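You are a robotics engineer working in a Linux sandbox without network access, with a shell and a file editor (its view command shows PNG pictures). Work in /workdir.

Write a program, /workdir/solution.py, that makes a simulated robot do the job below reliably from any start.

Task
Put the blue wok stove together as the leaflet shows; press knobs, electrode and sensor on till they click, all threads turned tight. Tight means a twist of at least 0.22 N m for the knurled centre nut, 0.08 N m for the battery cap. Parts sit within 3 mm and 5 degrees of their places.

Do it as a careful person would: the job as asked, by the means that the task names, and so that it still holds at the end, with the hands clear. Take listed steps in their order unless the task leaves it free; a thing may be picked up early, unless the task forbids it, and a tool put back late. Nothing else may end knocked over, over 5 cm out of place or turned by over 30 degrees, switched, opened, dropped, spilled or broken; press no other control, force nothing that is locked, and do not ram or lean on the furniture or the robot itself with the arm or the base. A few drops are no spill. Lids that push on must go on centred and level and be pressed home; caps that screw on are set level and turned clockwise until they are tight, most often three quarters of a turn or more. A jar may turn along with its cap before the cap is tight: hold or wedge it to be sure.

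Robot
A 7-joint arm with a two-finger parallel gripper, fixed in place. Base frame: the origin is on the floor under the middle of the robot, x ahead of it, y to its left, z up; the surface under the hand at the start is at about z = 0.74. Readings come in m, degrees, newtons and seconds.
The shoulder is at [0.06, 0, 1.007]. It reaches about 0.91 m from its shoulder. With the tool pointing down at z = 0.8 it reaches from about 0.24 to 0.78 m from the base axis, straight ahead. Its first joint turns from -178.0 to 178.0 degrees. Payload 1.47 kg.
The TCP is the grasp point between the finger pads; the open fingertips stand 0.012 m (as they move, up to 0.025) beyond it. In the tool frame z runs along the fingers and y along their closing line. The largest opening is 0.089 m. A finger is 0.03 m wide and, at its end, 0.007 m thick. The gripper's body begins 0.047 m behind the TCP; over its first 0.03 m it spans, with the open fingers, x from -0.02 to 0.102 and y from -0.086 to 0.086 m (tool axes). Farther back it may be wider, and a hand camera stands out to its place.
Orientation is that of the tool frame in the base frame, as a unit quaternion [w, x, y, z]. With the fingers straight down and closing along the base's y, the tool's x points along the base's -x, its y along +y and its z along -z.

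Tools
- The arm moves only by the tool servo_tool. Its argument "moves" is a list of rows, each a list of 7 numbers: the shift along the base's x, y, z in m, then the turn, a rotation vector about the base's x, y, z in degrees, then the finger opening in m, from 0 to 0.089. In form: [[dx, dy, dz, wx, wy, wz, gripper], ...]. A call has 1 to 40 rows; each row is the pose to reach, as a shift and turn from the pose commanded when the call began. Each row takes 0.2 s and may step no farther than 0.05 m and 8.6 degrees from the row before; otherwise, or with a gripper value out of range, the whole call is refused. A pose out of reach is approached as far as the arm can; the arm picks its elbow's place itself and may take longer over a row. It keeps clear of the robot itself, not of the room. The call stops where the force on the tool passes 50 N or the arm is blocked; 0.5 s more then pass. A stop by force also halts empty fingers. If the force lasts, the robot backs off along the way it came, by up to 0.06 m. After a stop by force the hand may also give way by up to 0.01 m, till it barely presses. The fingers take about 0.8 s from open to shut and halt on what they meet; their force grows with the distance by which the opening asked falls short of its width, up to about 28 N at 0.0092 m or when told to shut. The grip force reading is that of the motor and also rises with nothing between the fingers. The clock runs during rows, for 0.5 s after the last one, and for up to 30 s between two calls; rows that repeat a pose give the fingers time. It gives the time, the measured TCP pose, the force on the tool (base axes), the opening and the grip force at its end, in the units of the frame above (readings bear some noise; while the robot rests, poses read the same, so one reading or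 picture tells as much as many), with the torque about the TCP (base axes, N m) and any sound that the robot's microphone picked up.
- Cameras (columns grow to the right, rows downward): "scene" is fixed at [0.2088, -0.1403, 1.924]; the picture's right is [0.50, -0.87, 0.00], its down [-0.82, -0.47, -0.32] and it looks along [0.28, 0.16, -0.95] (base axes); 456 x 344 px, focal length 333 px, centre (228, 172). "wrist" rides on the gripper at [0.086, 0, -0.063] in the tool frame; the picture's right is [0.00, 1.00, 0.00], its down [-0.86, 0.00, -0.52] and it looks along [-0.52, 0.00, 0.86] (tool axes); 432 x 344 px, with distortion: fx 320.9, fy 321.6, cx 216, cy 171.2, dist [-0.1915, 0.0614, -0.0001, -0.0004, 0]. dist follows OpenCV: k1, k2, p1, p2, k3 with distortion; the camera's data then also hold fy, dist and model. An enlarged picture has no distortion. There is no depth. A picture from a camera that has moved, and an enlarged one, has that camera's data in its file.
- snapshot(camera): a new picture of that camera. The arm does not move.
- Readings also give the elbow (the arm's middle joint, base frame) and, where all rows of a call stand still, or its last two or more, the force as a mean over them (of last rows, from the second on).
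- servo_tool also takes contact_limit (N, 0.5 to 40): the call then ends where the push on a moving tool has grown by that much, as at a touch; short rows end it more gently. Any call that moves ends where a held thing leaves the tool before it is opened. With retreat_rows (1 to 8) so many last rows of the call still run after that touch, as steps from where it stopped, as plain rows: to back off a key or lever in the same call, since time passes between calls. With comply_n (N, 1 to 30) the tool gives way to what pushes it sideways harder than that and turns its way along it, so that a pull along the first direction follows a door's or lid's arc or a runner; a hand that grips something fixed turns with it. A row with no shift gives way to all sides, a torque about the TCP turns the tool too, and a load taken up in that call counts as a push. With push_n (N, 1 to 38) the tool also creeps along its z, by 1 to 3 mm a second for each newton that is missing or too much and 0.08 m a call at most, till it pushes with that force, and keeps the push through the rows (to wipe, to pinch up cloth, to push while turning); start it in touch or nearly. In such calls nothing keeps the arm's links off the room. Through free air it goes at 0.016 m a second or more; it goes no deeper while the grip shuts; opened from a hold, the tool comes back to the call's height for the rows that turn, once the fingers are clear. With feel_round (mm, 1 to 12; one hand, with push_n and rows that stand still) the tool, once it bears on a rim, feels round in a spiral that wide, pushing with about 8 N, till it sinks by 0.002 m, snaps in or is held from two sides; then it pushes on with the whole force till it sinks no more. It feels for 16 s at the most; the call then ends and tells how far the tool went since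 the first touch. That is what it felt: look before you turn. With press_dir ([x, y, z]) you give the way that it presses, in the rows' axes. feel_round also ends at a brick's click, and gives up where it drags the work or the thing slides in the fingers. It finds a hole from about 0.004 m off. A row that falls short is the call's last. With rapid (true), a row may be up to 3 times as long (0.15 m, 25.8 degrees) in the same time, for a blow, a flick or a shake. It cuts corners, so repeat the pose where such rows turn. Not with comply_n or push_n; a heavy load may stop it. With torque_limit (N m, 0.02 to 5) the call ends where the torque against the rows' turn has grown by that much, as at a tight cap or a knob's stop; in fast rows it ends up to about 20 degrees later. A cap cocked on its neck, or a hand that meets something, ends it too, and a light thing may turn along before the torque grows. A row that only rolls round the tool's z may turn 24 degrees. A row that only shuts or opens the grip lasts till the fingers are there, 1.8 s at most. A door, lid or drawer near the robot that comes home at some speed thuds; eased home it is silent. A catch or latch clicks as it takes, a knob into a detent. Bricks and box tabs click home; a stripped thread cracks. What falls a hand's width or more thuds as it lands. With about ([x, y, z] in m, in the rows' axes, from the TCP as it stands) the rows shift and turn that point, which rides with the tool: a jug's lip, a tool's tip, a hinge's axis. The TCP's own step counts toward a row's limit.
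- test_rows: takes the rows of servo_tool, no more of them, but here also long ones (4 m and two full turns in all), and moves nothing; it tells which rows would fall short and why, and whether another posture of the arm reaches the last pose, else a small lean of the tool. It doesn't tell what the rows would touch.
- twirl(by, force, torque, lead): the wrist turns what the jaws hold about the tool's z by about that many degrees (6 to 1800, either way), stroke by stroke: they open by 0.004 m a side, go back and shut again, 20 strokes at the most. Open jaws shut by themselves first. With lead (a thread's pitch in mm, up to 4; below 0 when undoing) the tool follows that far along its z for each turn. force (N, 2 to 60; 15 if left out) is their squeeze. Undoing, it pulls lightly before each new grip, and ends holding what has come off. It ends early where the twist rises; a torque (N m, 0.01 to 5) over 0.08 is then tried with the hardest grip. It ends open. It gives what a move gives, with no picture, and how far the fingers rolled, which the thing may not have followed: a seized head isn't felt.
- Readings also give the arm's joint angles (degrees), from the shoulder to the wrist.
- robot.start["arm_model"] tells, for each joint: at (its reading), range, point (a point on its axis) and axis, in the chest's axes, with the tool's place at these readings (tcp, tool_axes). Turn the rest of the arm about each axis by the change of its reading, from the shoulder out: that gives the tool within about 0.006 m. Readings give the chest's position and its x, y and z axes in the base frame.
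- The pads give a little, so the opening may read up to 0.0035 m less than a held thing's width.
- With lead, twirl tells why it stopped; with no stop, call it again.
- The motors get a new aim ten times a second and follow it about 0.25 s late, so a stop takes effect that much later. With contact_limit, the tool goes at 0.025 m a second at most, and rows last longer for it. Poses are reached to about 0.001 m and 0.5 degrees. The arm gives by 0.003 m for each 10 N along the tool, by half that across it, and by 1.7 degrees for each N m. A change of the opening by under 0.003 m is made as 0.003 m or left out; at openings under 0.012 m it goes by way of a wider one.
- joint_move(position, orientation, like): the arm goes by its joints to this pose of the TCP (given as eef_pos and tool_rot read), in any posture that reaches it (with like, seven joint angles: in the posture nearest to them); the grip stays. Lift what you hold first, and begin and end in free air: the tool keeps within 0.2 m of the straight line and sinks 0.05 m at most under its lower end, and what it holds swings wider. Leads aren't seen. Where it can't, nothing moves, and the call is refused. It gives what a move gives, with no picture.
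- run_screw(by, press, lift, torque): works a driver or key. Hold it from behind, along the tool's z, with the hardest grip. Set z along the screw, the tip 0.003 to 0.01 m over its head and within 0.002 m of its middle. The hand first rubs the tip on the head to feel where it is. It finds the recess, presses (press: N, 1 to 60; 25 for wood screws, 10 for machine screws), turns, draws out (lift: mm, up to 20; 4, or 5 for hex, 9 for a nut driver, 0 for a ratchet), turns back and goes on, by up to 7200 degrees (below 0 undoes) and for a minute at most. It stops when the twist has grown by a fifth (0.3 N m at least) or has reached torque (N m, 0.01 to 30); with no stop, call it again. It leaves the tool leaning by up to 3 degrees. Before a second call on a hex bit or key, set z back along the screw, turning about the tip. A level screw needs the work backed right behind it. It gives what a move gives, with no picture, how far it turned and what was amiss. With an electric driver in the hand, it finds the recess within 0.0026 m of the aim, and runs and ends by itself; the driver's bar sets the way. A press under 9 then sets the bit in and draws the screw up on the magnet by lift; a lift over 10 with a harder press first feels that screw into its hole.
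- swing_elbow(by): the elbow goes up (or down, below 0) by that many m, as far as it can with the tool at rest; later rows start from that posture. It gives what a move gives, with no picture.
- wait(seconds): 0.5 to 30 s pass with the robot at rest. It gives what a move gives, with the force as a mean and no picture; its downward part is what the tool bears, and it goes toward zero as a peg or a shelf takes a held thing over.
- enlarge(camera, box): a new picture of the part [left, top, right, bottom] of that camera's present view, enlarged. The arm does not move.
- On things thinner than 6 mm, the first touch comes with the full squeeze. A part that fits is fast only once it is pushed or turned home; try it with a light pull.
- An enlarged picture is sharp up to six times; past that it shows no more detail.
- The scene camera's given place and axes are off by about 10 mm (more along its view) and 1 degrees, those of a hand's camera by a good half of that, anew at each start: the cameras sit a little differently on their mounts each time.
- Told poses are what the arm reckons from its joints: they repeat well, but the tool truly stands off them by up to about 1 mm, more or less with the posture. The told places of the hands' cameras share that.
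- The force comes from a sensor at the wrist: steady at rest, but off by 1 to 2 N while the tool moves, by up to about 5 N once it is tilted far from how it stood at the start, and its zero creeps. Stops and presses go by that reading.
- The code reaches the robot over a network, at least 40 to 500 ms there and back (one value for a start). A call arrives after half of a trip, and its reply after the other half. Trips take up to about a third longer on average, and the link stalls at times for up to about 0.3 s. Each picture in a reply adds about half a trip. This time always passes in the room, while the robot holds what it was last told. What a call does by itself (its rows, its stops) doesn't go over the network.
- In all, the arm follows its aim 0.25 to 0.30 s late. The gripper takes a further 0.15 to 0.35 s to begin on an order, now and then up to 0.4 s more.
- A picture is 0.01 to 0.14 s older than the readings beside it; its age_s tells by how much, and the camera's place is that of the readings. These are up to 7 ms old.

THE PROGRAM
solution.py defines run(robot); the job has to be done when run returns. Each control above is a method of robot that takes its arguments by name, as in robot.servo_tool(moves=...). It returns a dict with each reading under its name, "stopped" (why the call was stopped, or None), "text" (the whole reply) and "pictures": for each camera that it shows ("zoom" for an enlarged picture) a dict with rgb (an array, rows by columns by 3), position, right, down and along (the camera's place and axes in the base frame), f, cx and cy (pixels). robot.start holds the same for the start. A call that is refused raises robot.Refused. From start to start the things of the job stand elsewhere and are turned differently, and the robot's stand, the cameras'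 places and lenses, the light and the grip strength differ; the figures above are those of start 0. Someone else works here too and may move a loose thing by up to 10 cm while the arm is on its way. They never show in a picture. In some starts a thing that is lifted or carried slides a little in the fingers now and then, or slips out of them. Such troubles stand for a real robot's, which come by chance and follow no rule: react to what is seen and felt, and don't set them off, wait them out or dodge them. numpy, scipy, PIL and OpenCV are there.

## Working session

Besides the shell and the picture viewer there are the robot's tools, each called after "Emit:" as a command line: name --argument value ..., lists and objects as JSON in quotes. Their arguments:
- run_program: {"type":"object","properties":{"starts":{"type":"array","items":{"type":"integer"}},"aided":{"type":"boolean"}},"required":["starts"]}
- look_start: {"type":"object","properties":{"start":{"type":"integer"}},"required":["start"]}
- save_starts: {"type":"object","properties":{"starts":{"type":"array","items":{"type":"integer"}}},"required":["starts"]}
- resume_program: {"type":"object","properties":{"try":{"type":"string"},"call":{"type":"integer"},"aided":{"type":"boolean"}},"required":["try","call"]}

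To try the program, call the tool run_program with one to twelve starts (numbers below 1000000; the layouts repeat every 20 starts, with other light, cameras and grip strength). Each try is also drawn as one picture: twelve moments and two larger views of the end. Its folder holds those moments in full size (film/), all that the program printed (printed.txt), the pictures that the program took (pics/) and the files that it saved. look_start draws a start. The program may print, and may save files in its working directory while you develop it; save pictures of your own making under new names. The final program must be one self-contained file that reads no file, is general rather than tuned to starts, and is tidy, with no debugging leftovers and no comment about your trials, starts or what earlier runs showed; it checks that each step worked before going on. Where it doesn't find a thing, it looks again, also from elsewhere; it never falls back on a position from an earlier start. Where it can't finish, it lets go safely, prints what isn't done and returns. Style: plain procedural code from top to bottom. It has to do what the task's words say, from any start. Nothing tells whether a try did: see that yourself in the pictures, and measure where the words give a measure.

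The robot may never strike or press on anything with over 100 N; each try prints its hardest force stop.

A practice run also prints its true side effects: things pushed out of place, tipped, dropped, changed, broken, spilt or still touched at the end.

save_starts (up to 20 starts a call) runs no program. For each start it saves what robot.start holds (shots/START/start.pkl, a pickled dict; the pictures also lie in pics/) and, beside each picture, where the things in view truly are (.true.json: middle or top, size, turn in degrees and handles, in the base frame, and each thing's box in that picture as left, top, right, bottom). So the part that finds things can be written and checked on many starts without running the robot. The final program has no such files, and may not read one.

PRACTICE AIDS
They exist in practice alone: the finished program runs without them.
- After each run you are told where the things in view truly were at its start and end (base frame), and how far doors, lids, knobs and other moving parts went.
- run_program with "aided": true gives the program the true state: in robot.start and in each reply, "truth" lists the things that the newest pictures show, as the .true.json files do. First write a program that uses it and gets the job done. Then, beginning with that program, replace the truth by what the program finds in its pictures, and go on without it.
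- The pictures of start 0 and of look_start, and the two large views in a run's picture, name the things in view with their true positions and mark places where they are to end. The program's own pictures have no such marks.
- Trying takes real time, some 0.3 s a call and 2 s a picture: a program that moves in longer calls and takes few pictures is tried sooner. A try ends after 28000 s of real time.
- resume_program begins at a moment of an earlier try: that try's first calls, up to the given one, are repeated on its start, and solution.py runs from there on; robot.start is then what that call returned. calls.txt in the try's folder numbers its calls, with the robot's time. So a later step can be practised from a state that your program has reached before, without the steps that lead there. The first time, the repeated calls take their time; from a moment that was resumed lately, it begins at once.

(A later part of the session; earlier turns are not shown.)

View /workdir/tmp/sheet.png

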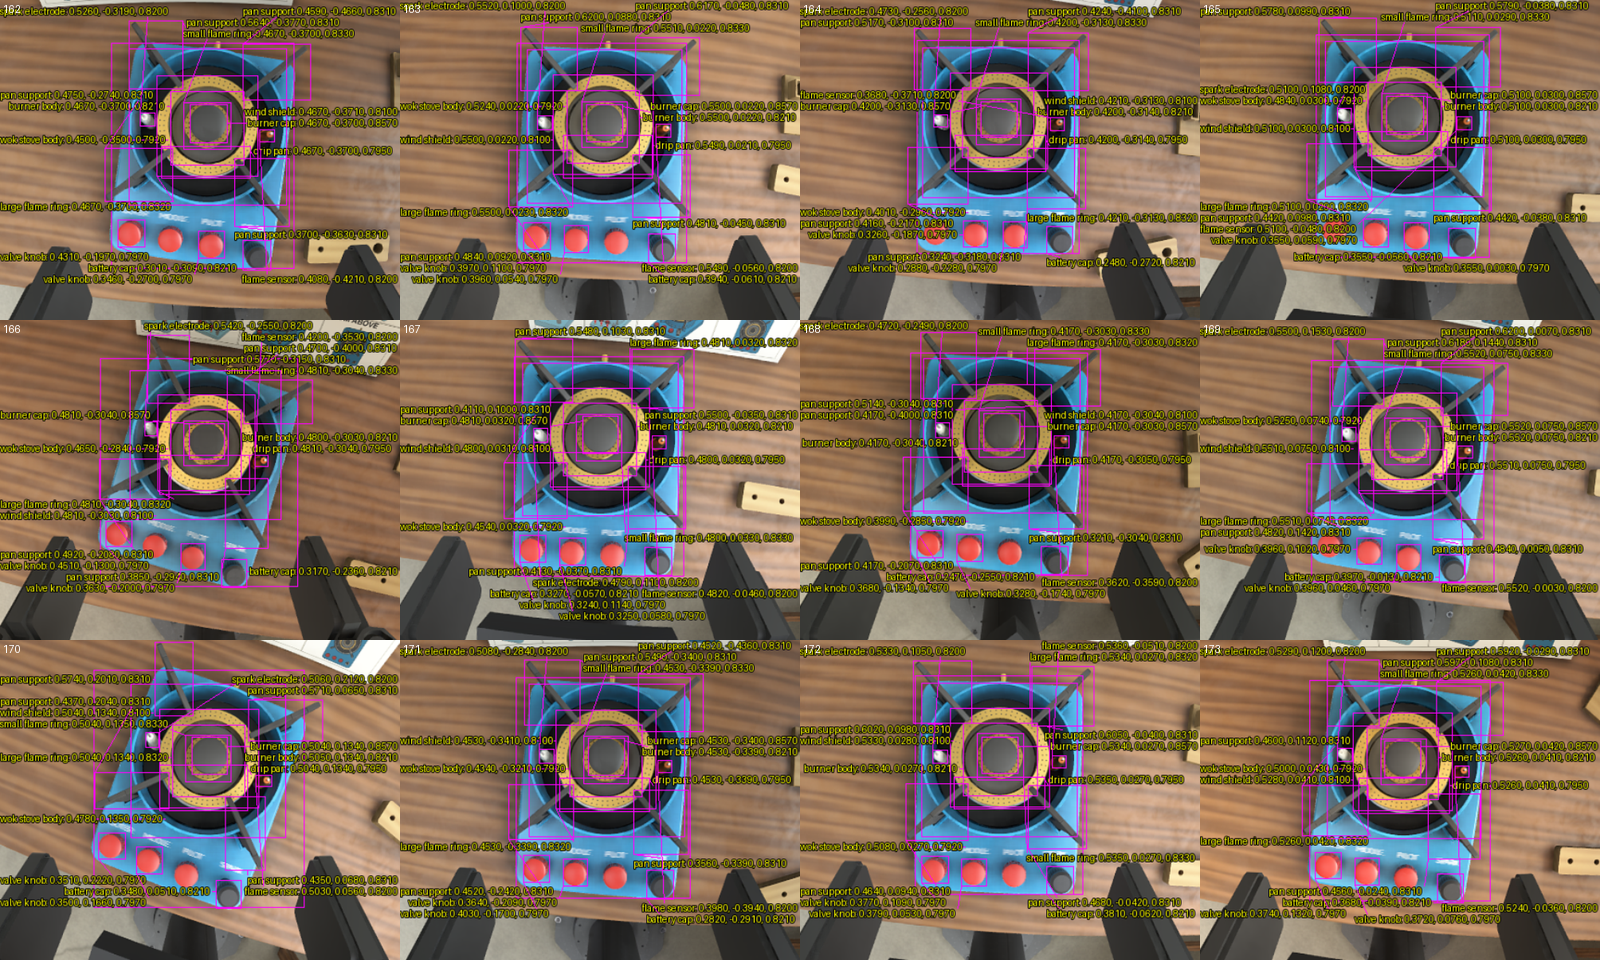

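```bash
cd /workdir && ls runs/040_start172/pics | grep png | wc -l; ls runs/040_start172/pics | grep png | tr '\n' ' ' | cut -c1-2500; echo; python3 - <<'E'
for st,a,b in ((163,55,100),(165,85,135),(171,75,125),(167,520,575),(172,440,640)):
    rows=[l.split() for l in open(f'/workdir/runs/040_start{st}/calls.txt')]
    s=''.join({'servo_tool':'s','enlarge':'e','joint_move':'J','twirl':'T','snapshot':'n'}.get(r[3],'?') for r in rows)
    print(st,a,s[a-1:b])
rows=[l.split() for l in open(f'/workdir/runs/040_start162/calls.txt')]
print(''.join({'servo_tool':'s','enlarge':'e','joint_move':'J','twirl':'T','snapshot':'n'}.get(r[3],'?') for r in rows))
E
```

```text
191
000_scene.png 000_wrist.png 002_scene.png 004_zoom.png 005_zoom.png 006_zoom.png 007_zoom.png 010_zoom.png 011_zoom.png 012_zoom.png 013_zoom.png 015_zoom.png 016_zoom.png 017_zoom.png 018_zoom.png 021_zoom.png 022_zoom.png 023_zoom.png 024_zoom.png 027_zoom.png 028_zoom.png 029_zoom.png 030_zoom.png 032_zoom.png 033_zoom.png 034_zoom.png 035_zoom.png 038_zoom.png 039_zoom.png 040_zoom.png 041_zoom.png 043_zoom.png 044_zoom.png 045_zoom.png 046_zoom.png 049_zoom.png 050_zoom.png 051_zoom.png 052_zoom.png 054_zoom.png 055_zoom.png 056_zoom.png 057_zoom.png 060_zoom.png 061_zoom.png 062_zoom.png 063_zoom.png 065_zoom.png 066_zoom.png 067_zoom.png 068_zoom.png 071_zoom.png 072_zoom.png 073_zoom.png 074_zoom.png 077_zoom.png 084_zoom.png 090_zoom.png 091_zoom.png 099_zoom.png 100_zoom.png 103_zoom.png 110_zoom.png 116_zoom.png 117_zoom.png 125_zoom.png 126_zoom.png 129_zoom.png 135_zoom.png 141_zoom.png 142_zoom.png 151_zoom.png 152_zoom.png 154_zoom.png 161_zoom.png 167_zoom.png 168_zoom.png 261_zoom.png 262_zoom.png 265_zoom.png 271_zoom.png 276_zoom.png 277_zoom.png 284_zoom.png 285_zoom.png 287_zoom.png 293_zoom.png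 298_zoom.png 299_zoom.png 307_zoom.png 308_zoom.png 310_zoom.png 316_zoom.png 322_zoom.png 323_zoom.png 330_zoom.png 331_zoom.png 333_zoom.png 339_zoom.png 345_zoom.png 346_zoom.png 355_zoom.png 362_zoom.png 367_zoom.png 368_zoom.png 377_zoom.png 384_zoom.png 389_zoom.png 390_zoom.png 397_zoom.png 398_zoom.png 401_zoom.png 403_zoom.png 413_zoom.png 423_zoom.png 424_zoom.png 426_zoom.png 428_zoom.png 438_zoom.png 461_zoom.png 462_zoom.png 464_zoom.png 475_zoom.png 476_zoom.png 478_zoom.png 490_zoom.png 491_zoom.png 493_zoom.png 495_zoom.png 505_zoom.png 526_zoom.png 527_zoom.png 530_zoom.png 533_zoom.png 534_zoom.png 535_zoom.png 536_zoom.png 537_zoom.png 539_zoom.png 540_zoom.png 541_zoom.png 542_zoom.png 543_zoom.png 544_zoom.png 545_zoom.png 547_zoom.png 553_zoom.png 558_zoom.png 559_zoom.png 570_zoom.png 576_zoom.png 581_zoom.png 582_zoom.png 592_zoom.png 594_zoom.png 605_zoom.png 613_zoom.png 614_zoom.png 616_zoom.png 618_zoom.png 629_zoom.png 637_zoom.png 638_zoom.png 640_zoom.png 646_zoom.png 651_zoom.png 652_zoom.png 660_zoom.png 661_zoom.png 663_zoom.png 669_zoom.png 674_zoom.png 675_zoom.png 723_zoom.png 724_zoom.png 726_zoom.png 732_zoom.png 737_zoom.png 738_zoom.png 752_zoom.png 758_zoom.png 763_zoom.png 764_zoom.png 778_zoom.png 784_zoom.png 789_zoom.png 790_zoom.png 804_zoom.png 805_zoom.png 806_zoom.png 807_zoom.png 

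163 55 eesssssseesesssssessJeeeeeesesssssesssseesssss
165 85 eesesssssesssseesssssseesesJeeeeeesesssssesssseesss
171 75 sseesssssseesesssssesssJeeeesesssssesssseessssssees
167 520 sTssssTssssTssssTssssTssseesesJeeeeeeesesssssesssseessss
172 440 sssseesesesssssssssessssssssssssssssssseessesJeeeeeeeeeeeesesssssesssseesssssssssesssssesssseesssssssssesesssssssssessssssseesesesssssssssessssssseesesssssesssseesssssseesesssssesssseesssssssssssTssssT
snJeeeeJeeeeJeeeeJeeeeJeeeeJeeeeJeeeeJeeeesesssssesssseesssssseesesssssesssseesssseesesssssesssseesssssseesesssssesssseesssssssssssTssssTssssTssssTssssTssssTssssTssssTssssTssssTssssTssssTsssTssssTssssTssseesesssssesssseesssssseesesssssesssseesssssseesesssssesssseesssssseesessssesssseessssssssesssssesssseessssssssesssssesssseesssssseesesesssssssssessssssseesesesssssssssessssssseesesesssssssssessssssseesesesssssssssessssssseesesssssesssseesssssseesesssssesssseesssssssssssTssssTssssTssssTssssTssssTssssTssseesesssssesssseessssssssssssesssssesssseessssssssssssesssssesssseessssssssssssseeee
```

```bash
cd /workdir && cat > dev/strip.py <<'E'
import sys, glob, os
from PIL import Image, ImageDraw
def strip(items, cols=6, W=266, H=212):
    sheet = Image.new('RGB', (cols * W, ((len(items) + cols - 1) // cols) * H))
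    for i, f in enumerate(items):
        im = Image.open(f).convert('RGB'); im.thumbnail((W, H))
        ImageDraw.Draw(im).text((3, 3), f.split('start')[1].split('/')[0] + ' ' + os.path.basename(f)[:3], fill=(255, 255, 0))
        sheet.paste(im, ((i % cols) * W, (i // cols) * H))
    sheet.save('tmp/sheet.png')
if __name__ == '__main__':
    items = []
    for a in sys.argv[2:]:
        st, lo, hi = map(int, a.split(':'))
        items += [f for f in sorted(glob.glob(f'runs/{sys.argv[1]}_start{st}/pics/*.png')) if lo <= int(os.path.basename(f)[:3]) <= hi]
    print(len(items)); strip(items)
E
python3 dev/strip.py 040 172:461:640
```

```text
45
```

View /workdir/tmp/sheet.png

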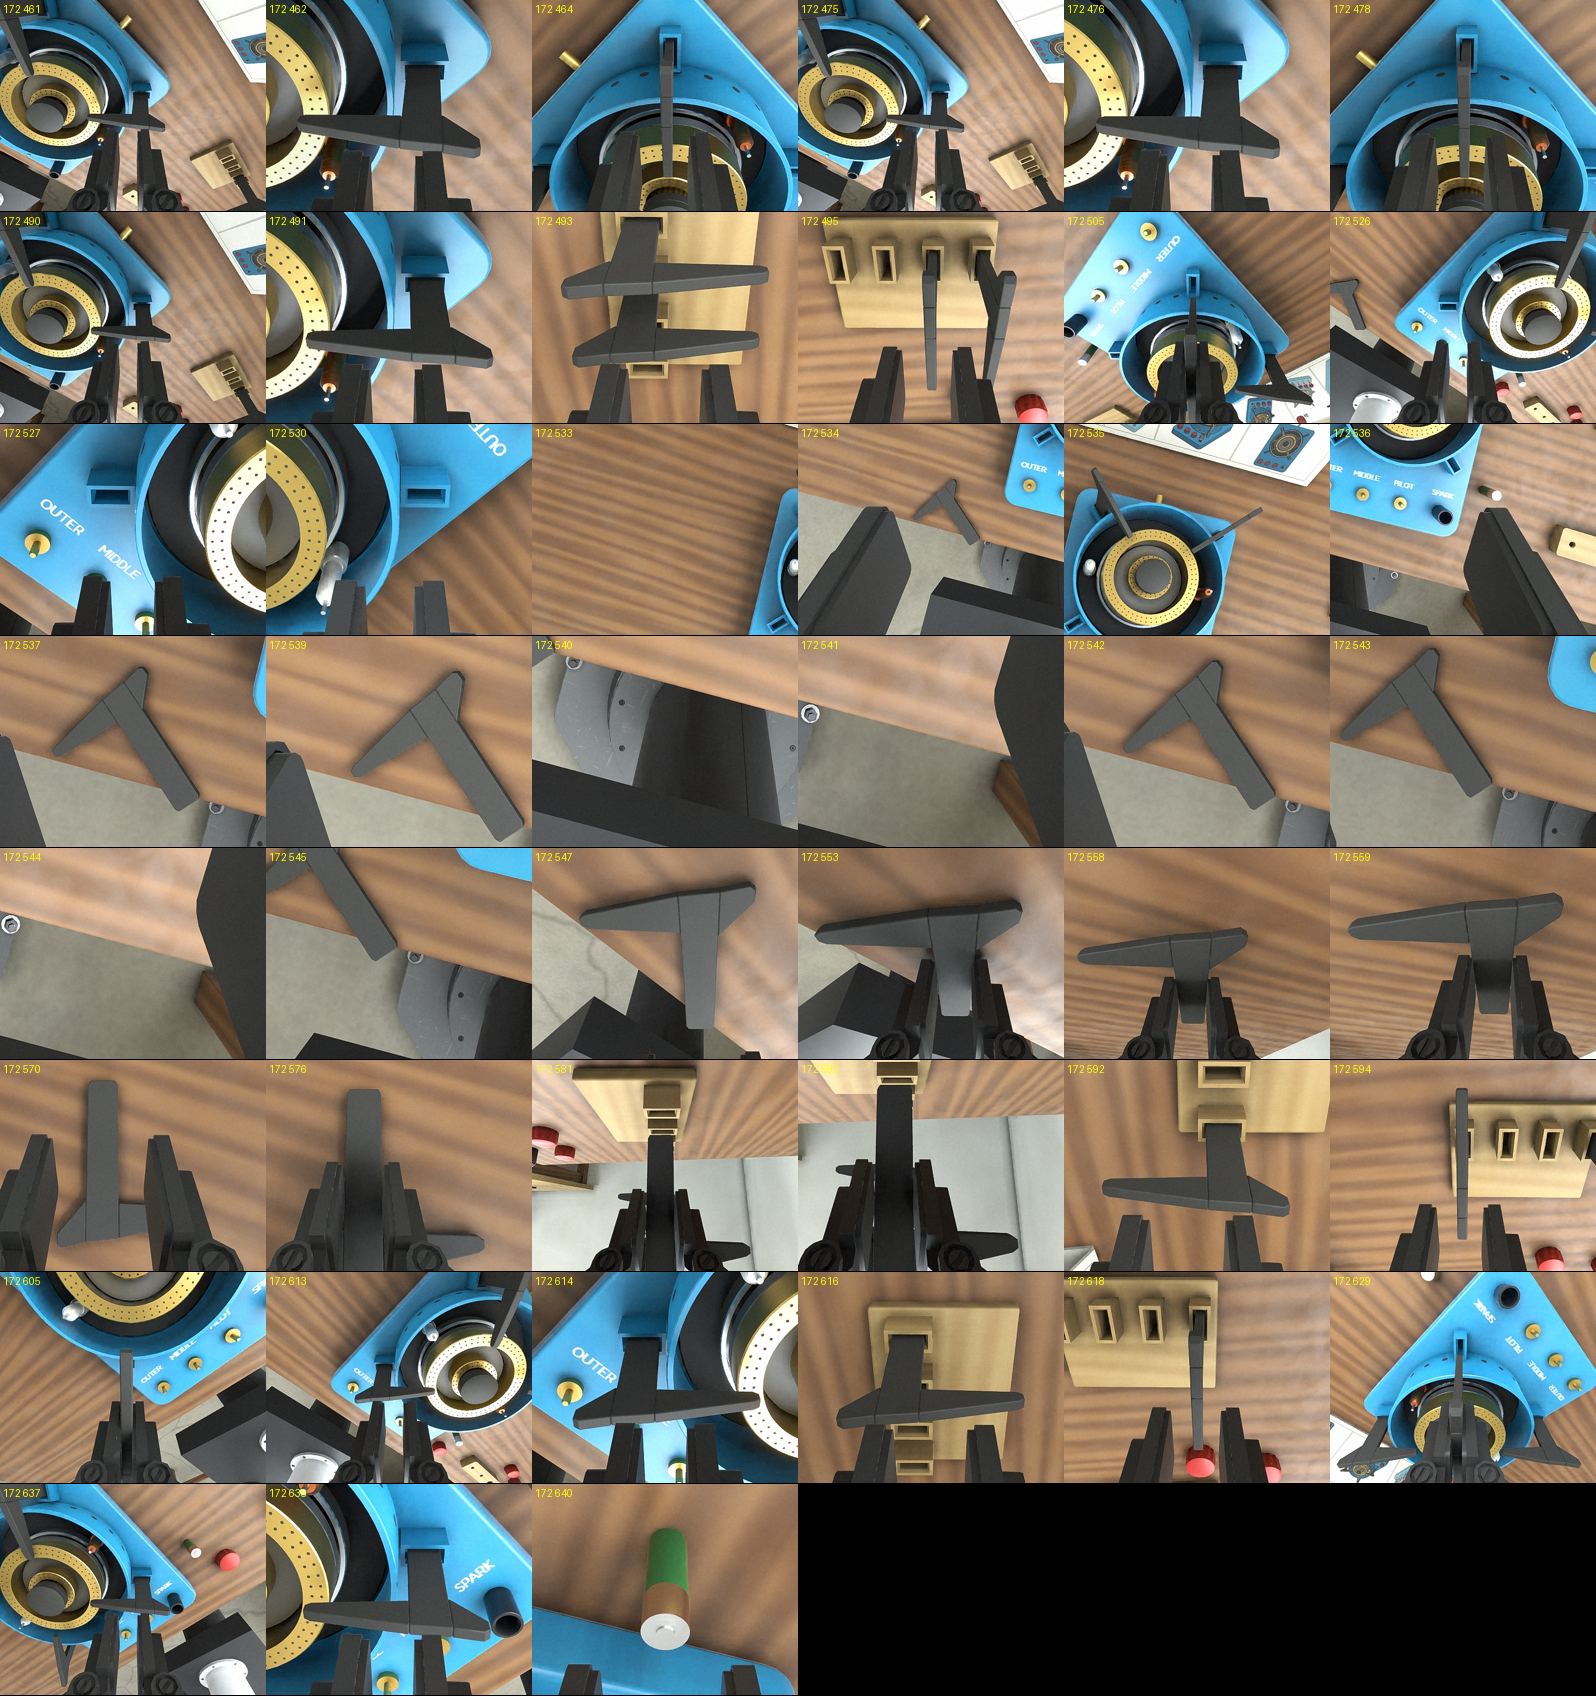

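```bash
cd /workdir && python3 dev/build.py && sed -n 320,374p src/p5_job.py && cat src/dbg.py
```

```text
2132 lines
    if length((seen - before)[:3, 3]) > 0.8 or length(turn_between(before, seen)) > 0.8:
        state.in_hand, state.seen_in_hand = slide @ state.in_hand, slide @ state.seen_in_hand
    thing.frame = state.hand @ state.in_hand
    trace('  slide', vec(pose((0, 0, -15)) @ slide @ pose((0, 0, 15))), round(unmoved[1], 2), round(slid[1], 2), truth_gap(name, thing.frame))  #DBG
    keep(shot, name + ' carried', [(thing.form, seen)])  #DBG


def stove_from_here(view):
    """The stove's pose as a picture from close by shows it, or None if it has been moved."""
    stove = state.things["stove"]
    others = neighbours("stove", stove.frame)
    nudges = grid(spread(2, 0.5), spread(2, 0.5), [0])
    frame = best_pose(stove.form, [stove.frame], [view], others, nudges)
    frame = fit(stove.form, frame, [view], (1, 1, 0, 0, 0, 0.1), others, pose(state.hand[:3, 3]))
    shifts = grid(spread(105, 3), spread(105, 3), [0])
    scores = agreement(stove.form, frame, [view], others, shifts)
    here, elsewhere = scores[length(shifts) < 1].max(), scores[length(shifts) > 5].max()
    trace('  stove', vec(inverse(stove.frame) @ frame)[[0, 1, 5]], round(here, 2), round(here / elsewhere, 2))  #DBG
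    keep(view, 'stove', [(stove.form, frame)])  #DBG
    state.stove_in_doubt = here < 1.2 * elsewhere
    return None if state.stove_in_doubt else frame


def feeling_pattern(name, seat):
    """The poses round its seat at which a part is tried in turn, if it meets a rim."""
    if is_flat(name):
        return [seat @ pose((x - 1, y, 0))
                for y in (0, 2, -2) for x in sorted(spread(15, 3), key=abs)]
    return [seat] * 2 + [pose(radius * towards(hand_yaw(state.hand) + angle)) @ seat
                         for radius in (1.3, 2.6, 3.9) for angle in (0, 180, 90, 270)]


def hand_for(name, seat):
    """The hand's pose that brings a held part to a seat; a round part keeps its turn."""
    if not is_flat(name):
        seat = seat @ pose(yaw=heading((inverse(seat) @ state.hand @ state.in_hand)[:3, 0]))
    return seat @ inverse(state.in_hand)


def off_centre(name):
    """Whether a part sits so askew in the fingers that the wrist cannot turn it on its axis."""
    middle = apply(state.in_hand, state.things[name].form.middle)
    return length(middle[:2]) > 1.5 or tilt(state.in_hand) < 177.5


def carry(name, hand, depth):
    """Take a held part to where it hangs over a seat that lies some depth down."""
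    arrived_there = travel(raised(hand, depth + (36 if is_flat(name) else 22)), name)
    return still_held(name) and arrived_there


def lower(name, seat, depth, give=0.0):
    """Let a held part down to a seat, trying all round it if the part meets a rim.

    The camera sees only the edge of a held support and cannot tell how far it has slid, so that


# ---- debugging (not part of the final program)
import pickle, time, resource
np.set_printoptions(precision=2, suppress=True, linewidth=200)
_LOG = dict(pictures=[], kept=[], lines=[])
_TRUE = {'wok stove body': 'stove', 'drip pan': 'pan', 'air collar': 'collar', 'burner body': 'burner', 'large flame ring': 'large ring', 'small flame ring': 'small ring', 'burner cap': 'burner cap', 'wind shield': 'shield', 'igniter battery': 'battery', 'pan support': 'support', 'knurled centre nut': 'nut', 'spark electrode': 'electrode', 'flame sensor': 'sensor', 'battery cap': 'battery cap', 'valve knob': 'knob'}
def vec(T): return np.r_[T[:3, 3], Rotation.from_matrix(T[:3, :3]).as_rotvec(degrees=True)]
def trace(*a):
    with open('trace.txt', 'a') as f: print(*a, file=f)
def log_call(r):
    import sys
    f = sys._getframe(2); who = []
    while f and len(who) < 5: who.append(f.f_code.co_name); f = f.f_back
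    with open('replies.txt', 'a') as o: print(r['clock'], '<'.join(w for w in who if w not in ('follow', 'move')), np.round(vec(state.hand)[:3] - [0, 0, TABLE], 1), round(hand_yaw(state.hand)), r['ft_force'], r['wrist_torque'], round(state.opening, 1), (r.get('stopped') or '')[:110], file=o)
def record(picture):
    _LOG['pictures'].append(None)
    with open('pictures.pkl', 'ab') as f: f.write(pickle.dumps(dict(picture, truth=state.truth, cal=state.calibration, wood=getattr(state, 'wood', None), things={k: t.frame for k, t in state.things.items()})))
def keep(shot, label, things):
    _LOG['kept'].append((len(_LOG['pictures']) - 1, label, [([k for k, v in SHAPES.items() if v is f][0], T) for f, T in things]))
def truth_gap(name, frame):
    mid = apply(frame, SHAPES[kind_of(name)].middle)
    c = [t for t in state.truth or [] if _TRUE.get(t['name']) == kind_of(name)]
    if not c: return ''
    t = min(c, key=lambda t: length(np.array(t['centre']) * 1000 - mid))
    return 'TRUE %s tilt %s z %s' % (np.array(t['centre']) * 1000 - mid, t['tilt'], [round(z * 1000 - TABLE) for z in t['foot_top_z']])
class Stop(Exception): pass
def peek(name):
    if state.truth is None: return ''
    r = state.robot.snapshot(camera='scene')
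    return [(np.round(np.array(t['centre']) * 1000 - [0, 0, TABLE]), 'tilt', t['tilt']) for t in r.get('truth') or [] if _TRUE.get(t['name']) == kind_of(name)]
def finale():
    if state.truth is None or 'stove' not in state.things: return
    stove = state.things['stove'].frame
    swing(viewpoint(apply(stove, [-35, 0, 50]), 400, bearing(stove[:3, 3]) + 180, 20))
    T = {(t['name'], tuple(t['centre'])): t for cam in ('scene', 'wrist') for t in state.robot.snapshot(camera=cam).get('truth') or []}.values()
    c = [np.array(t['centre']) * 1000 for t in T if t['name'] == 'wok stove body'][0]
    frame = pose((*(c + 26 * stove[:3, 0])[:2], TABLE), heading(stove[:3, 0]))
    out = []
    for name, place in PLACES.items():
        mid = apply(frame @ place, SHAPES[kind_of(name)].middle)
        c = [t for t in T if _TRUE.get(t['name']) == kind_of(name)]
        if not c: out.append(name + ':?'); continue
        t = min(c, key=lambda t: length(np.array(t['centre']) * 1000 - mid))
        d = np.array(t['centre']) * 1000 - mid
        if length(d) > 1.9 or t['tilt'] > 1: out.append('%s:%s/%s' % (name, np.round(d, 1).tolist(), t['tilt']))
    trace('FINAL', ' '.join(out))
_run = run
def run(robot):
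    import traceback
    try: _run(robot)
    except Stop as e:
        trace('STOP', e); print('STOP', e)
    except Exception:
        trace(traceback.format_exc()); print('CRASH', traceback.format_exc()[-600:])
    finally:
        trace('END', state.reply['clock'], 'cpu', round(time.process_time()), 'MB', resource.getrusage(0).ru_maxrss // 1024)
        pickle.dump(_LOG, open('log.pkl', 'wb'))
```

Emit:
run_program --starts '[172]' --aided true

```text
start 172: the program ran to its end; ended at 1212 s after 659 calls; force stops 0; side effects: none; picture: runs/041_start172/film.png
truly, at the start (base frame, m): wok stove body middle [0.508, 0.027, 0.792], turned -89.0 degrees; drip pan middle [0.363, 0.259, 0.749], turned -87.0 degrees; air collar middle [0.54, 0.225, 0.749], turned 48.0 degrees; burner body middle [0.558, -0.182, 0.754], turned -87.0 degrees; large flame ring middle [0.39, 0.473, 0.753], turned 147.0 degrees; small flame ring middle [0.627, 0.22, 0.75], turned -74.0 degrees; burner cap middle [0.47, -0.322, 0.748], turned -100.0 degrees; wind shield middle [0.697, 0.439, 0.77], turned 46.0 degrees; igniter battery middle [0.427, -0.134, 0.765], turned 163.0 degrees; pan support middle [0.619, -0.301, 0.803], turned -8.0 degrees; pan support middle [0.614, -0.337, 0.803], turned -8.0 degrees; pan support middle [0.609, -0.373, 0.803], turned -8.0 degrees; pan support middle [0.604, -0.408, 0.803], turned -8.0 degrees; knurled centre nut middle [0.423, -0.181, 0.75], turned -116.0 degrees; battery cap middle [0.353, -0.452, 0.757], turned 154.0 degrees; valve knob middle [0.361, -0.167, 0.751], turned -87.0 degrees
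truly, at the end (base frame, m): wok stove body middle [0.508, 0.027, 0.792], turned -89.0 degrees; drip pan middle [0.534, 0.026, 0.795], turned -109.0 degrees; burner body middle [0.534, 0.027, 0.821], turned -66.0 degrees; large flame ring middle [0.535, 0.027, 0.832], turned 149.0 degrees; small flame ring middle [0.534, 0.027, 0.833], turned -78.0 degrees; burner cap middle [0.535, 0.028, 0.857], turned -33.0 degrees; wind shield middle [0.533, 0.028, 0.81], turned 43.0 degrees; pan support middle [0.601, 0.098, 0.831], turned 47.0 degrees; pan support middle [0.604, -0.04, 0.831], turned -44.0 degrees; pan support middle [0.465, 0.094, 0.831], turned 136.0 degrees; pan support middle [0.468, -0.042, 0.831], turned -134.0 degrees; spark electrode middle [0.533, 0.105, 0.82], turned 41.0 degrees; flame sensor middle [0.536, -0.051, 0.82], turned -134.0 degrees; battery cap middle [0.382, -0.062, 0.821], turned -105.0 degrees; valve knob middle [0.377, 0.109, 0.797], turned -6.0 degrees; valve knob middle [0.379, 0.053, 0.797], turned 11.0 degrees
The stove is put together.
```

```bash
cd /workdir && grep -v "travel" runs/041_start172/trace.txt | awk '/^== support 1/{f=1} /^== battery /{f=0} f' | cut -c1-190; echo; grep -v travel runs/041_start172/trace.txt | sed -n '1,45p' | cut -c1-200
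```

```text
== support 1 678.3
  plan support 1 [0.0, 0.0, 0.0, 200.0, 216.0, 9.0, 11.3] 5.2
  side [ 0.16 -0.14 -0.15] 0.9 0.84 TRUE [ 1.03  0.15 -0.2 ] tilt 0 z [12, 115]
   NOT ARRIVED [-0.09 -0.16  0.1  -0.04 -0.54  0.43] [-27.1, 38.1, -1.8, 73.6, 2.0, 68.6, -20.9]
  hover [-0.    0.22 -0.25] 0.77 TRUE [ 0.99 -0.14 -0.2 ] tilt 0 z [12, 115]
  down [ 0.86  0.22  0.73 -0.04 -0.54  0.18] [ 0.4 -0.2 -0.5]
  shut 5.9 [ 0.2 -0.3 -0.4]
  stove [-0.22  0.11  0.  ] 0.43 3.4
  lowered [-1.  0.  0.] [-0.03  0.3 ] 4.4 [-0.2 -0.4  0.4]
  stove [0.08 0.01 0.01] 0.36 2.45
  ended [-1.35 -1.92 -0.98] 3.2 0.75 TRUE [0.5  0.09 0.63] tilt 3 z [37, 145]
  plan support 1 [0.0, 0.0, 0.0, 217.0, 216.0, 10.0, 11.3] 5.1
  hover [-0.    0.27 -0.25] 0.52 TRUE [ 0.75 -0.14  0.62] tilt 3 z [37, 145]
  down [-0.36 -0.21  0.28  0.14 -0.15 -0.23] [ 0.5 -0.6 -0.7]
  shut 5.9 [ 1.  -0.6 -0.6]
  STRAIGHTENED [ 0.14 -1.03  0.32 -0.36  0.01 -0.32] [ 0.5 -0.5 -0.2]
  stove [-0.06 -0.01  0.01] 0.36 2.19
  ended [-0.06  0.45 -0.1 ] 0.6 0.76 TRUE [ 0.35 -0.25 -0.25] tilt 0 z [40, 143]
== support 2 747.4
  plan support 2 [0.0, 0.0, 0.0, 203.0, 141.0, 8.9, 11.7] 5.2
  side [ 0.35 -0.13 -0.1 ] 0.6 0.79 TRUE [ 0.73 -0.23 -0.25] tilt 0 z [12, 115]
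  hover [-0.    0.13 -0.05] 0.77 TRUE [ 0.71 -0.37 -0.25] tilt 0 z [12, 115]
  down [-0.24  0.53 -0.04  0.18  0.19  0.14] [ 0.4 -0.3 -0.3]
  shut 5.9 [ 0.6 -0.5 -0.4]
  stove [-0.32  0.21  0.02] 0.46 2.38
  lowered [-1.  0.  0.] [0.6 0. ] -0.3 [ 0.8 -0.4  0. ]
  stove [-0.1   0.29  0.01] 0.4 1.9
  ended [-0.33  0.32 -0.02] 0.4 0.78 TRUE [ 0.43 -0.93 -0.33] tilt 0 z [40, 143]
== support 3 791.4
  plan support 3 [0.0, 0.0, 0.0, 206.0, 302.0, 9.0, 11.8] 5.9
  side [ 0.26 -0.16 -0.11] 0.7 0.8 TRUE [ 0.69 -0.64 -0.24] tilt 0 z [12, 115]
  hover [ 0.    0.14 -0.08] 0.76 TRUE [ 0.67 -0.8  -0.24] tilt 0 z [12, 115]
  down [ 0.2   0.01 -0.47 -0.03  0.05  0.13] [ 0.4 -0.3 -0.3]
  shut 5.9 [ 0.4 -0.6 -0.3]
  stove [-0.27 -0.12 -0.01] 0.45 2.35
  lowered [-1.  0.  0.] [0.39 0.67] 0.2 [ 0.1 -0.1  0.3]
  stove [ 0.15 -0.15 -0.  ] 0.44 2.24
  ended [ 0.75  0.03 -0.04] 0.2 0.77 TRUE [ 0.81 -0.46 -0.31] tilt 0 z [40, 143]
== support 4 838.1
  plan support 4 [0.0, 0.0, 0.0, 209.0, 53.0, 25.0, 12.2] 5.4
  side [ 0.09 -0.35 -0.09] 0.7 0.77 TRUE [ 0.78  0.24 -0.26] tilt 0 z [12, 115]
  hover [-0.    0.19 -0.1 ] 0.74 TRUE [ 0.75  0.03 -0.26] tilt 0 z [12, 115]
  down [ 0.16  0.14 -0.04  0.01  0.01  0.08] [ 0.3  0.  -0.3]
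  shut 5.9 [ 0.3 -0.4 -0.4]
  stove [-0.1   0.21  0.02] 0.54 3.24
  lowered [-1.  0.  0.] [ 0.95 -0.31] 0.5 [ 0.  -0.5  0. ]
  stove [-0.13 -0.01 -0.01] 0.52 2.97
  ended [ 0.37  0.42 -0.15] 0.9 0.78 TRUE [ 1.26  0.49 -0.2 ] tilt 0 z [40, 143]

stove [536.11  31.73 743.14   0.28  -0.     1.06] 0.7189259529476703
  view [536.12  31.73 743.15   0.29  -0.02   1.06] 0.719048202200658
  view [532.41  31.37 741.5    0.23   0.14   1.11] 0.677312983444471
  view [534.35  23.02 742.16  -0.22   0.22   1.11] 0.7535974106605068
  view [537.73  28.03 741.97  -0.11  -0.11   1.12] 0.7485139284223873
  view [532.78  31.35 741.78   0.03  -0.13   1.11] 0.6561029979917997
  view [529.13  26.78 742.42   0.23   0.19   1.13] 0.7438891979074381
calibrated [ 2.42  0.13  3.04 -0.19  0.16 -0.19] [ 2.72 -0.3   3.35 -0.25  0.12 -0.2 ] [533.65  27.44 740.     0.     0.     1.34] [0.72]
  found leaflet [756.44  20.9   -0.39]
  found rack [(array([ 583.48, -350.78,  172.11]), 0.55), (array([ 374.29, -324.86,   -2.08]), 0.4)]
  found support 1 [ 634.41 -303.25   -7.68] 0.6
  found support 2 [ 629.52 -338.93   -7.84] 0.64
  found support 3 [ 624.64 -374.5    -7.89] 0.67
  found support 4 [ 619.73 -410.18   -7.84] 0.65
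  found holder [(array([ 380.15, -329.12,   88.11]), 0.82)]
  found electrode [ 381.89 -278.94   88.11] 0.53
  found sensor [ 380.3  -329.25   88.11] 0.58
  found shield [(array([696.73, 438.87,   0.  ]), 0.86)]
  found pan [(array([362.54, 259.58,   0.  ]), 0.9)]
  found burner [(array([ 557.1 , -181.96,    0.  ]), 0.71)]
  found large ring [(array([389.9 , 472.91,   0.  ]), 0.88)]
  found small ring [(array([626.65, 219.71,   0.  ]), 0.75)]
  found knob 1 [(array([ 360.04, -166.06,    0.  ]), 0.8)]
  found knob 2 [(array([ 447.84, -385.27,    0.  ]), 0.82)]
  found knob 3 [(array([ 424.44, -458.84,    0.  ]), 0.79)]
  found nut [(array([ 422.52, -180.33,    0.  ]), 0.72)]
  found collar [(array([539.44, 225.45,   0.  ]), 0.78)]
  found battery [(array([ 426.74, -133.43,    0.  ]), 0.59)]
  found burner cap [(array([ 469.41, -321.8 ,    0.  ]), 0.6)]
  found battery cap []
  found battery cap [(array([ 351.87, -451.86,    0.  ]), 0.45)]
== pan 67.8
  plan pan [0.0, -1.0, 0.0, 180.0, 196.0, 25.0, 5.2] 6.8
  hover [-0.11  0.23  0.  ] 0.76 TRUE [ 0.61 -0.82  0.  ] tilt 0 z [0, 18]
  down [-0.    0.25 -0.28  0.05 -0.1   0.1 ] [ 0.1 -0.2 -0.1]
  shut 4.9 [-0.1 -0.2 -0.2]
  held [1.2  0.43] free [-0.21  0.06  0.51 -0.16 -0.04  0.03] 0.65
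  stove [-0.2   0.11 -0.02] 0.7 2.14
  slide [ 0.03  0.13  0.24  0.24  0.05 -0.02] 0.73 0.72 TRUE [ 0.52 -0.34 -0.8 ] tilt 0 z [126, 145]
  lowered [0. 0. 0.] [-0.24  0.31] -0.1 [-0.3  0.   0.3]
  stove [-0.21 -0.   -0.01] 0.63 3.37
  ended [-0.19 -0.89 -0.  ] 0.5 0.71 TRUE [ 0.79 -0.54  0.  ] tilt 0 z [46, 64]
== collar 104.3
  plan collar [0.0, 0.0, 0.0, 180.0, 173.0, 21.4, 3.1] 9.1
  hover [0.07 0.28 0.  ] 0.67 TRUE [ 0.53 -0.73  0.  ] tilt 0 z [0, 18]
```

```bash
cd /workdir && cat > solution.py <<'E'
import numpy as np
def run(robot):
    s = robot.start
    print('hand', s['eef_pos'], s['tool_rot'], s['width'], s['ft_force'], s['wrist_torque'])
    for cam in ('wrist', 'scene'):
        r = robot.snapshot(camera=cam)
        for t in r.get('truth') or []:
            if t['name'] == 'pan support' and t['centre'][1] > -0.2:
                print(cam, {k: v for k, v in t.items() if k not in ('name', 'box')})
E
sed -n '395,482p' runs/040_start172/calls.txt | awk '{printf "%s:%s:%s ", $1,$2,substr($4,1,1)}'
```

```text
395:715.5:e 396:716.8:s 397:717.8:s 398:718.8:s 399:722.9:s 400:724.2:s 401:726.2:s 402:727.3:s 403:728.3:s 404:729.4:s 405:733.3:s 406:734.7:s 407:736.7:s 408:737.8:s 409:738.8:s 410:739.8:s 411:746.3:s 412:747.8:s 413:749.0:s 414:750.9:s 415:754.9:s 416:755.0:e 417:755.5:e 418:760.8:s 419:760.9:e 420:762.0:s 421:763.1:s 422:764.2:s 423:766.6:s 424:768.0:s 425:770.5:s 426:772.7:s 427:773.9:s 428:775.7:s 429:779.8:s 430:779.9:e 431:780.4:e 432:785.5:s 433:785.6:e 434:787.0:s 435:788.0:s 436:789.0:s 437:791.7:s 438:792.9:s 439:794.3:s 440:796.3:s 441:797.5:s 442:799.4:s 443:803.4:s 444:803.5:e 445:804.0:e 446:810.6:s 447:810.8:e 448:815.8:s 449:815.9:e 450:817.3:s 451:818.3:s 452:819.4:s 453:821.8:s 454:823.0:s 455:825.0:s 456:827.5:s 457:832.7:s 458:834.1:s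 459:834.3:e 460:835.6:s 461:836.7:s 462:837.7:s 463:838.9:s 464:840.3:s 465:841.1:s 466:842.1:s 467:843.1:s 468:844.3:s 469:845.6:s 470:846.4:s 471:847.4:s 472:848.5:s 473:849.5:s 474:854.3:s 475:855.5:s 476:857.1:s 477:858.9:s 478:863.0:s 479:863.1:e 480:863.5:e 481:870.2:s 482:872.1:s 
```

Emit:
resume_program --try "040_start172" --call 459 --aided true

```text
start 172: the program ran to its end; ended at 835 s after 2 calls; force stops 0; side effects: ws support is still touched; picture: runs/042_start172/film.png
truly, at the start (base frame, m): wok stove body middle [0.508, 0.027, 0.792], turned -89.0 degrees; drip pan middle [0.363, 0.259, 0.749], turned -87.0 degrees; air collar middle [0.54, 0.225, 0.749], turned 48.0 degrees; burner body middle [0.558, -0.182, 0.754], turned -87.0 degrees; large flame ring middle [0.39, 0.473, 0.753], turned 147.0 degrees; small flame ring middle [0.627, 0.22, 0.75], turned -74.0 degrees; burner cap middle [0.47, -0.322, 0.748], turned -100.0 degrees; wind shield middle [0.697, 0.439, 0.77], turned 46.0 degrees; igniter battery middle [0.427, -0.134, 0.765], turned 163.0 degrees; pan support middle [0.619, -0.301, 0.803], turned -8.0 degrees; pan support middle [0.614, -0.337, 0.803], turned -8.0 degrees; pan support middle [0.609, -0.373, 0.803], turned -8.0 degrees; pan support middle [0.604, -0.408, 0.803], turned -8.0 degrees; knurled centre nut middle [0.423, -0.181, 0.75], turned -116.0 degrees; battery cap middle [0.353, -0.452, 0.757], turned 154.0 degrees; valve knob middle [0.361, -0.167, 0.751], turned -87.0 degrees
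truly, at the end (base frame, m): wok stove body middle [0.508, 0.027, 0.792], turned -89.0 degrees; drip pan middle [0.535, 0.027, 0.795], turned -109.0 degrees; burner body middle [0.534, 0.027, 0.821], turned -67.0 degrees; large flame ring middle [0.534, 0.027, 0.832], turned 89.0 degrees; small flame ring middle [0.535, 0.027, 0.833], turned -108.0 degrees; burner cap middle [0.534, 0.027, 0.857], turned -33.0 degrees; wind shield middle [0.533, 0.028, 0.81], turned 44.0 degrees; igniter battery middle [0.427, -0.134, 0.765], turned 163.0 degrees; pan support middle [0.602, 0.098, 0.831], turned 46.0 degrees; pan support middle [0.605, -0.04, 0.831], turned -43.0 degrees; pan support middle [0.467, 0.093, 0.892], turned 137.0 degrees; pan support middle [0.604, -0.408, 0.803], turned -8.0 degrees; spark electrode middle [0.533, 0.105, 0.82], turned 42.0 degrees; flame sensor middle [0.536, -0.051, 0.82], turned -134.0 degrees; battery cap middle [0.353, -0.452, 0.757], turned 154.0 degrees; valve knob middle [0.361, -0.167, 0.751], turned -87.0 degrees
hand [0.4582, 0.1015, 0.9397] [0.005, 0.371, 0.929, -0.001] 0.0059 [-0.2, 0.0, 3.8] [-0.03, 0.11, -0.01]
wrist {'centre': [0.602, 0.098, 0.831], 'size': [0.088, 0.006, 0.103], 'yaw': 46.0, 'tilt': 0, 'foot_top_z': [0.78, 0.883]}
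wrist {'centre': [0.605, -0.04, 0.831], 'size': [0.088, 0.006, 0.103], 'yaw': -43.0, 'tilt': 0, 'foot_top_z': [0.78, 0.883]}
wrist {'centre': [0.467, 0.093, 0.892], 'size': [0.088, 0.006, 0.103], 'yaw': 137.0, 'tilt': 6, 'foot_top_z': [0.837, 0.948]}
scene {'centre': [0.602, 0.098, 0.831], 'size': [0.088, 0.006, 0.103], 'yaw': 46.0, 'tilt': 0, 'foot_top_z': [0.78, 0.883]}
scene {'centre': [0.605, -0.04, 0.831], 'size': [0.088, 0.006, 0.103], 'yaw': -43.0, 'tilt': 0, 'foot_top_z': [0.78, 0.883]}
scene {'centre': [0.467, 0.093, 0.892], 'size': [0.088, 0.006, 0.103], 'yaw': 137.0, 'tilt': 6, 'foot_top_z': [0.837, 0.948]}
```

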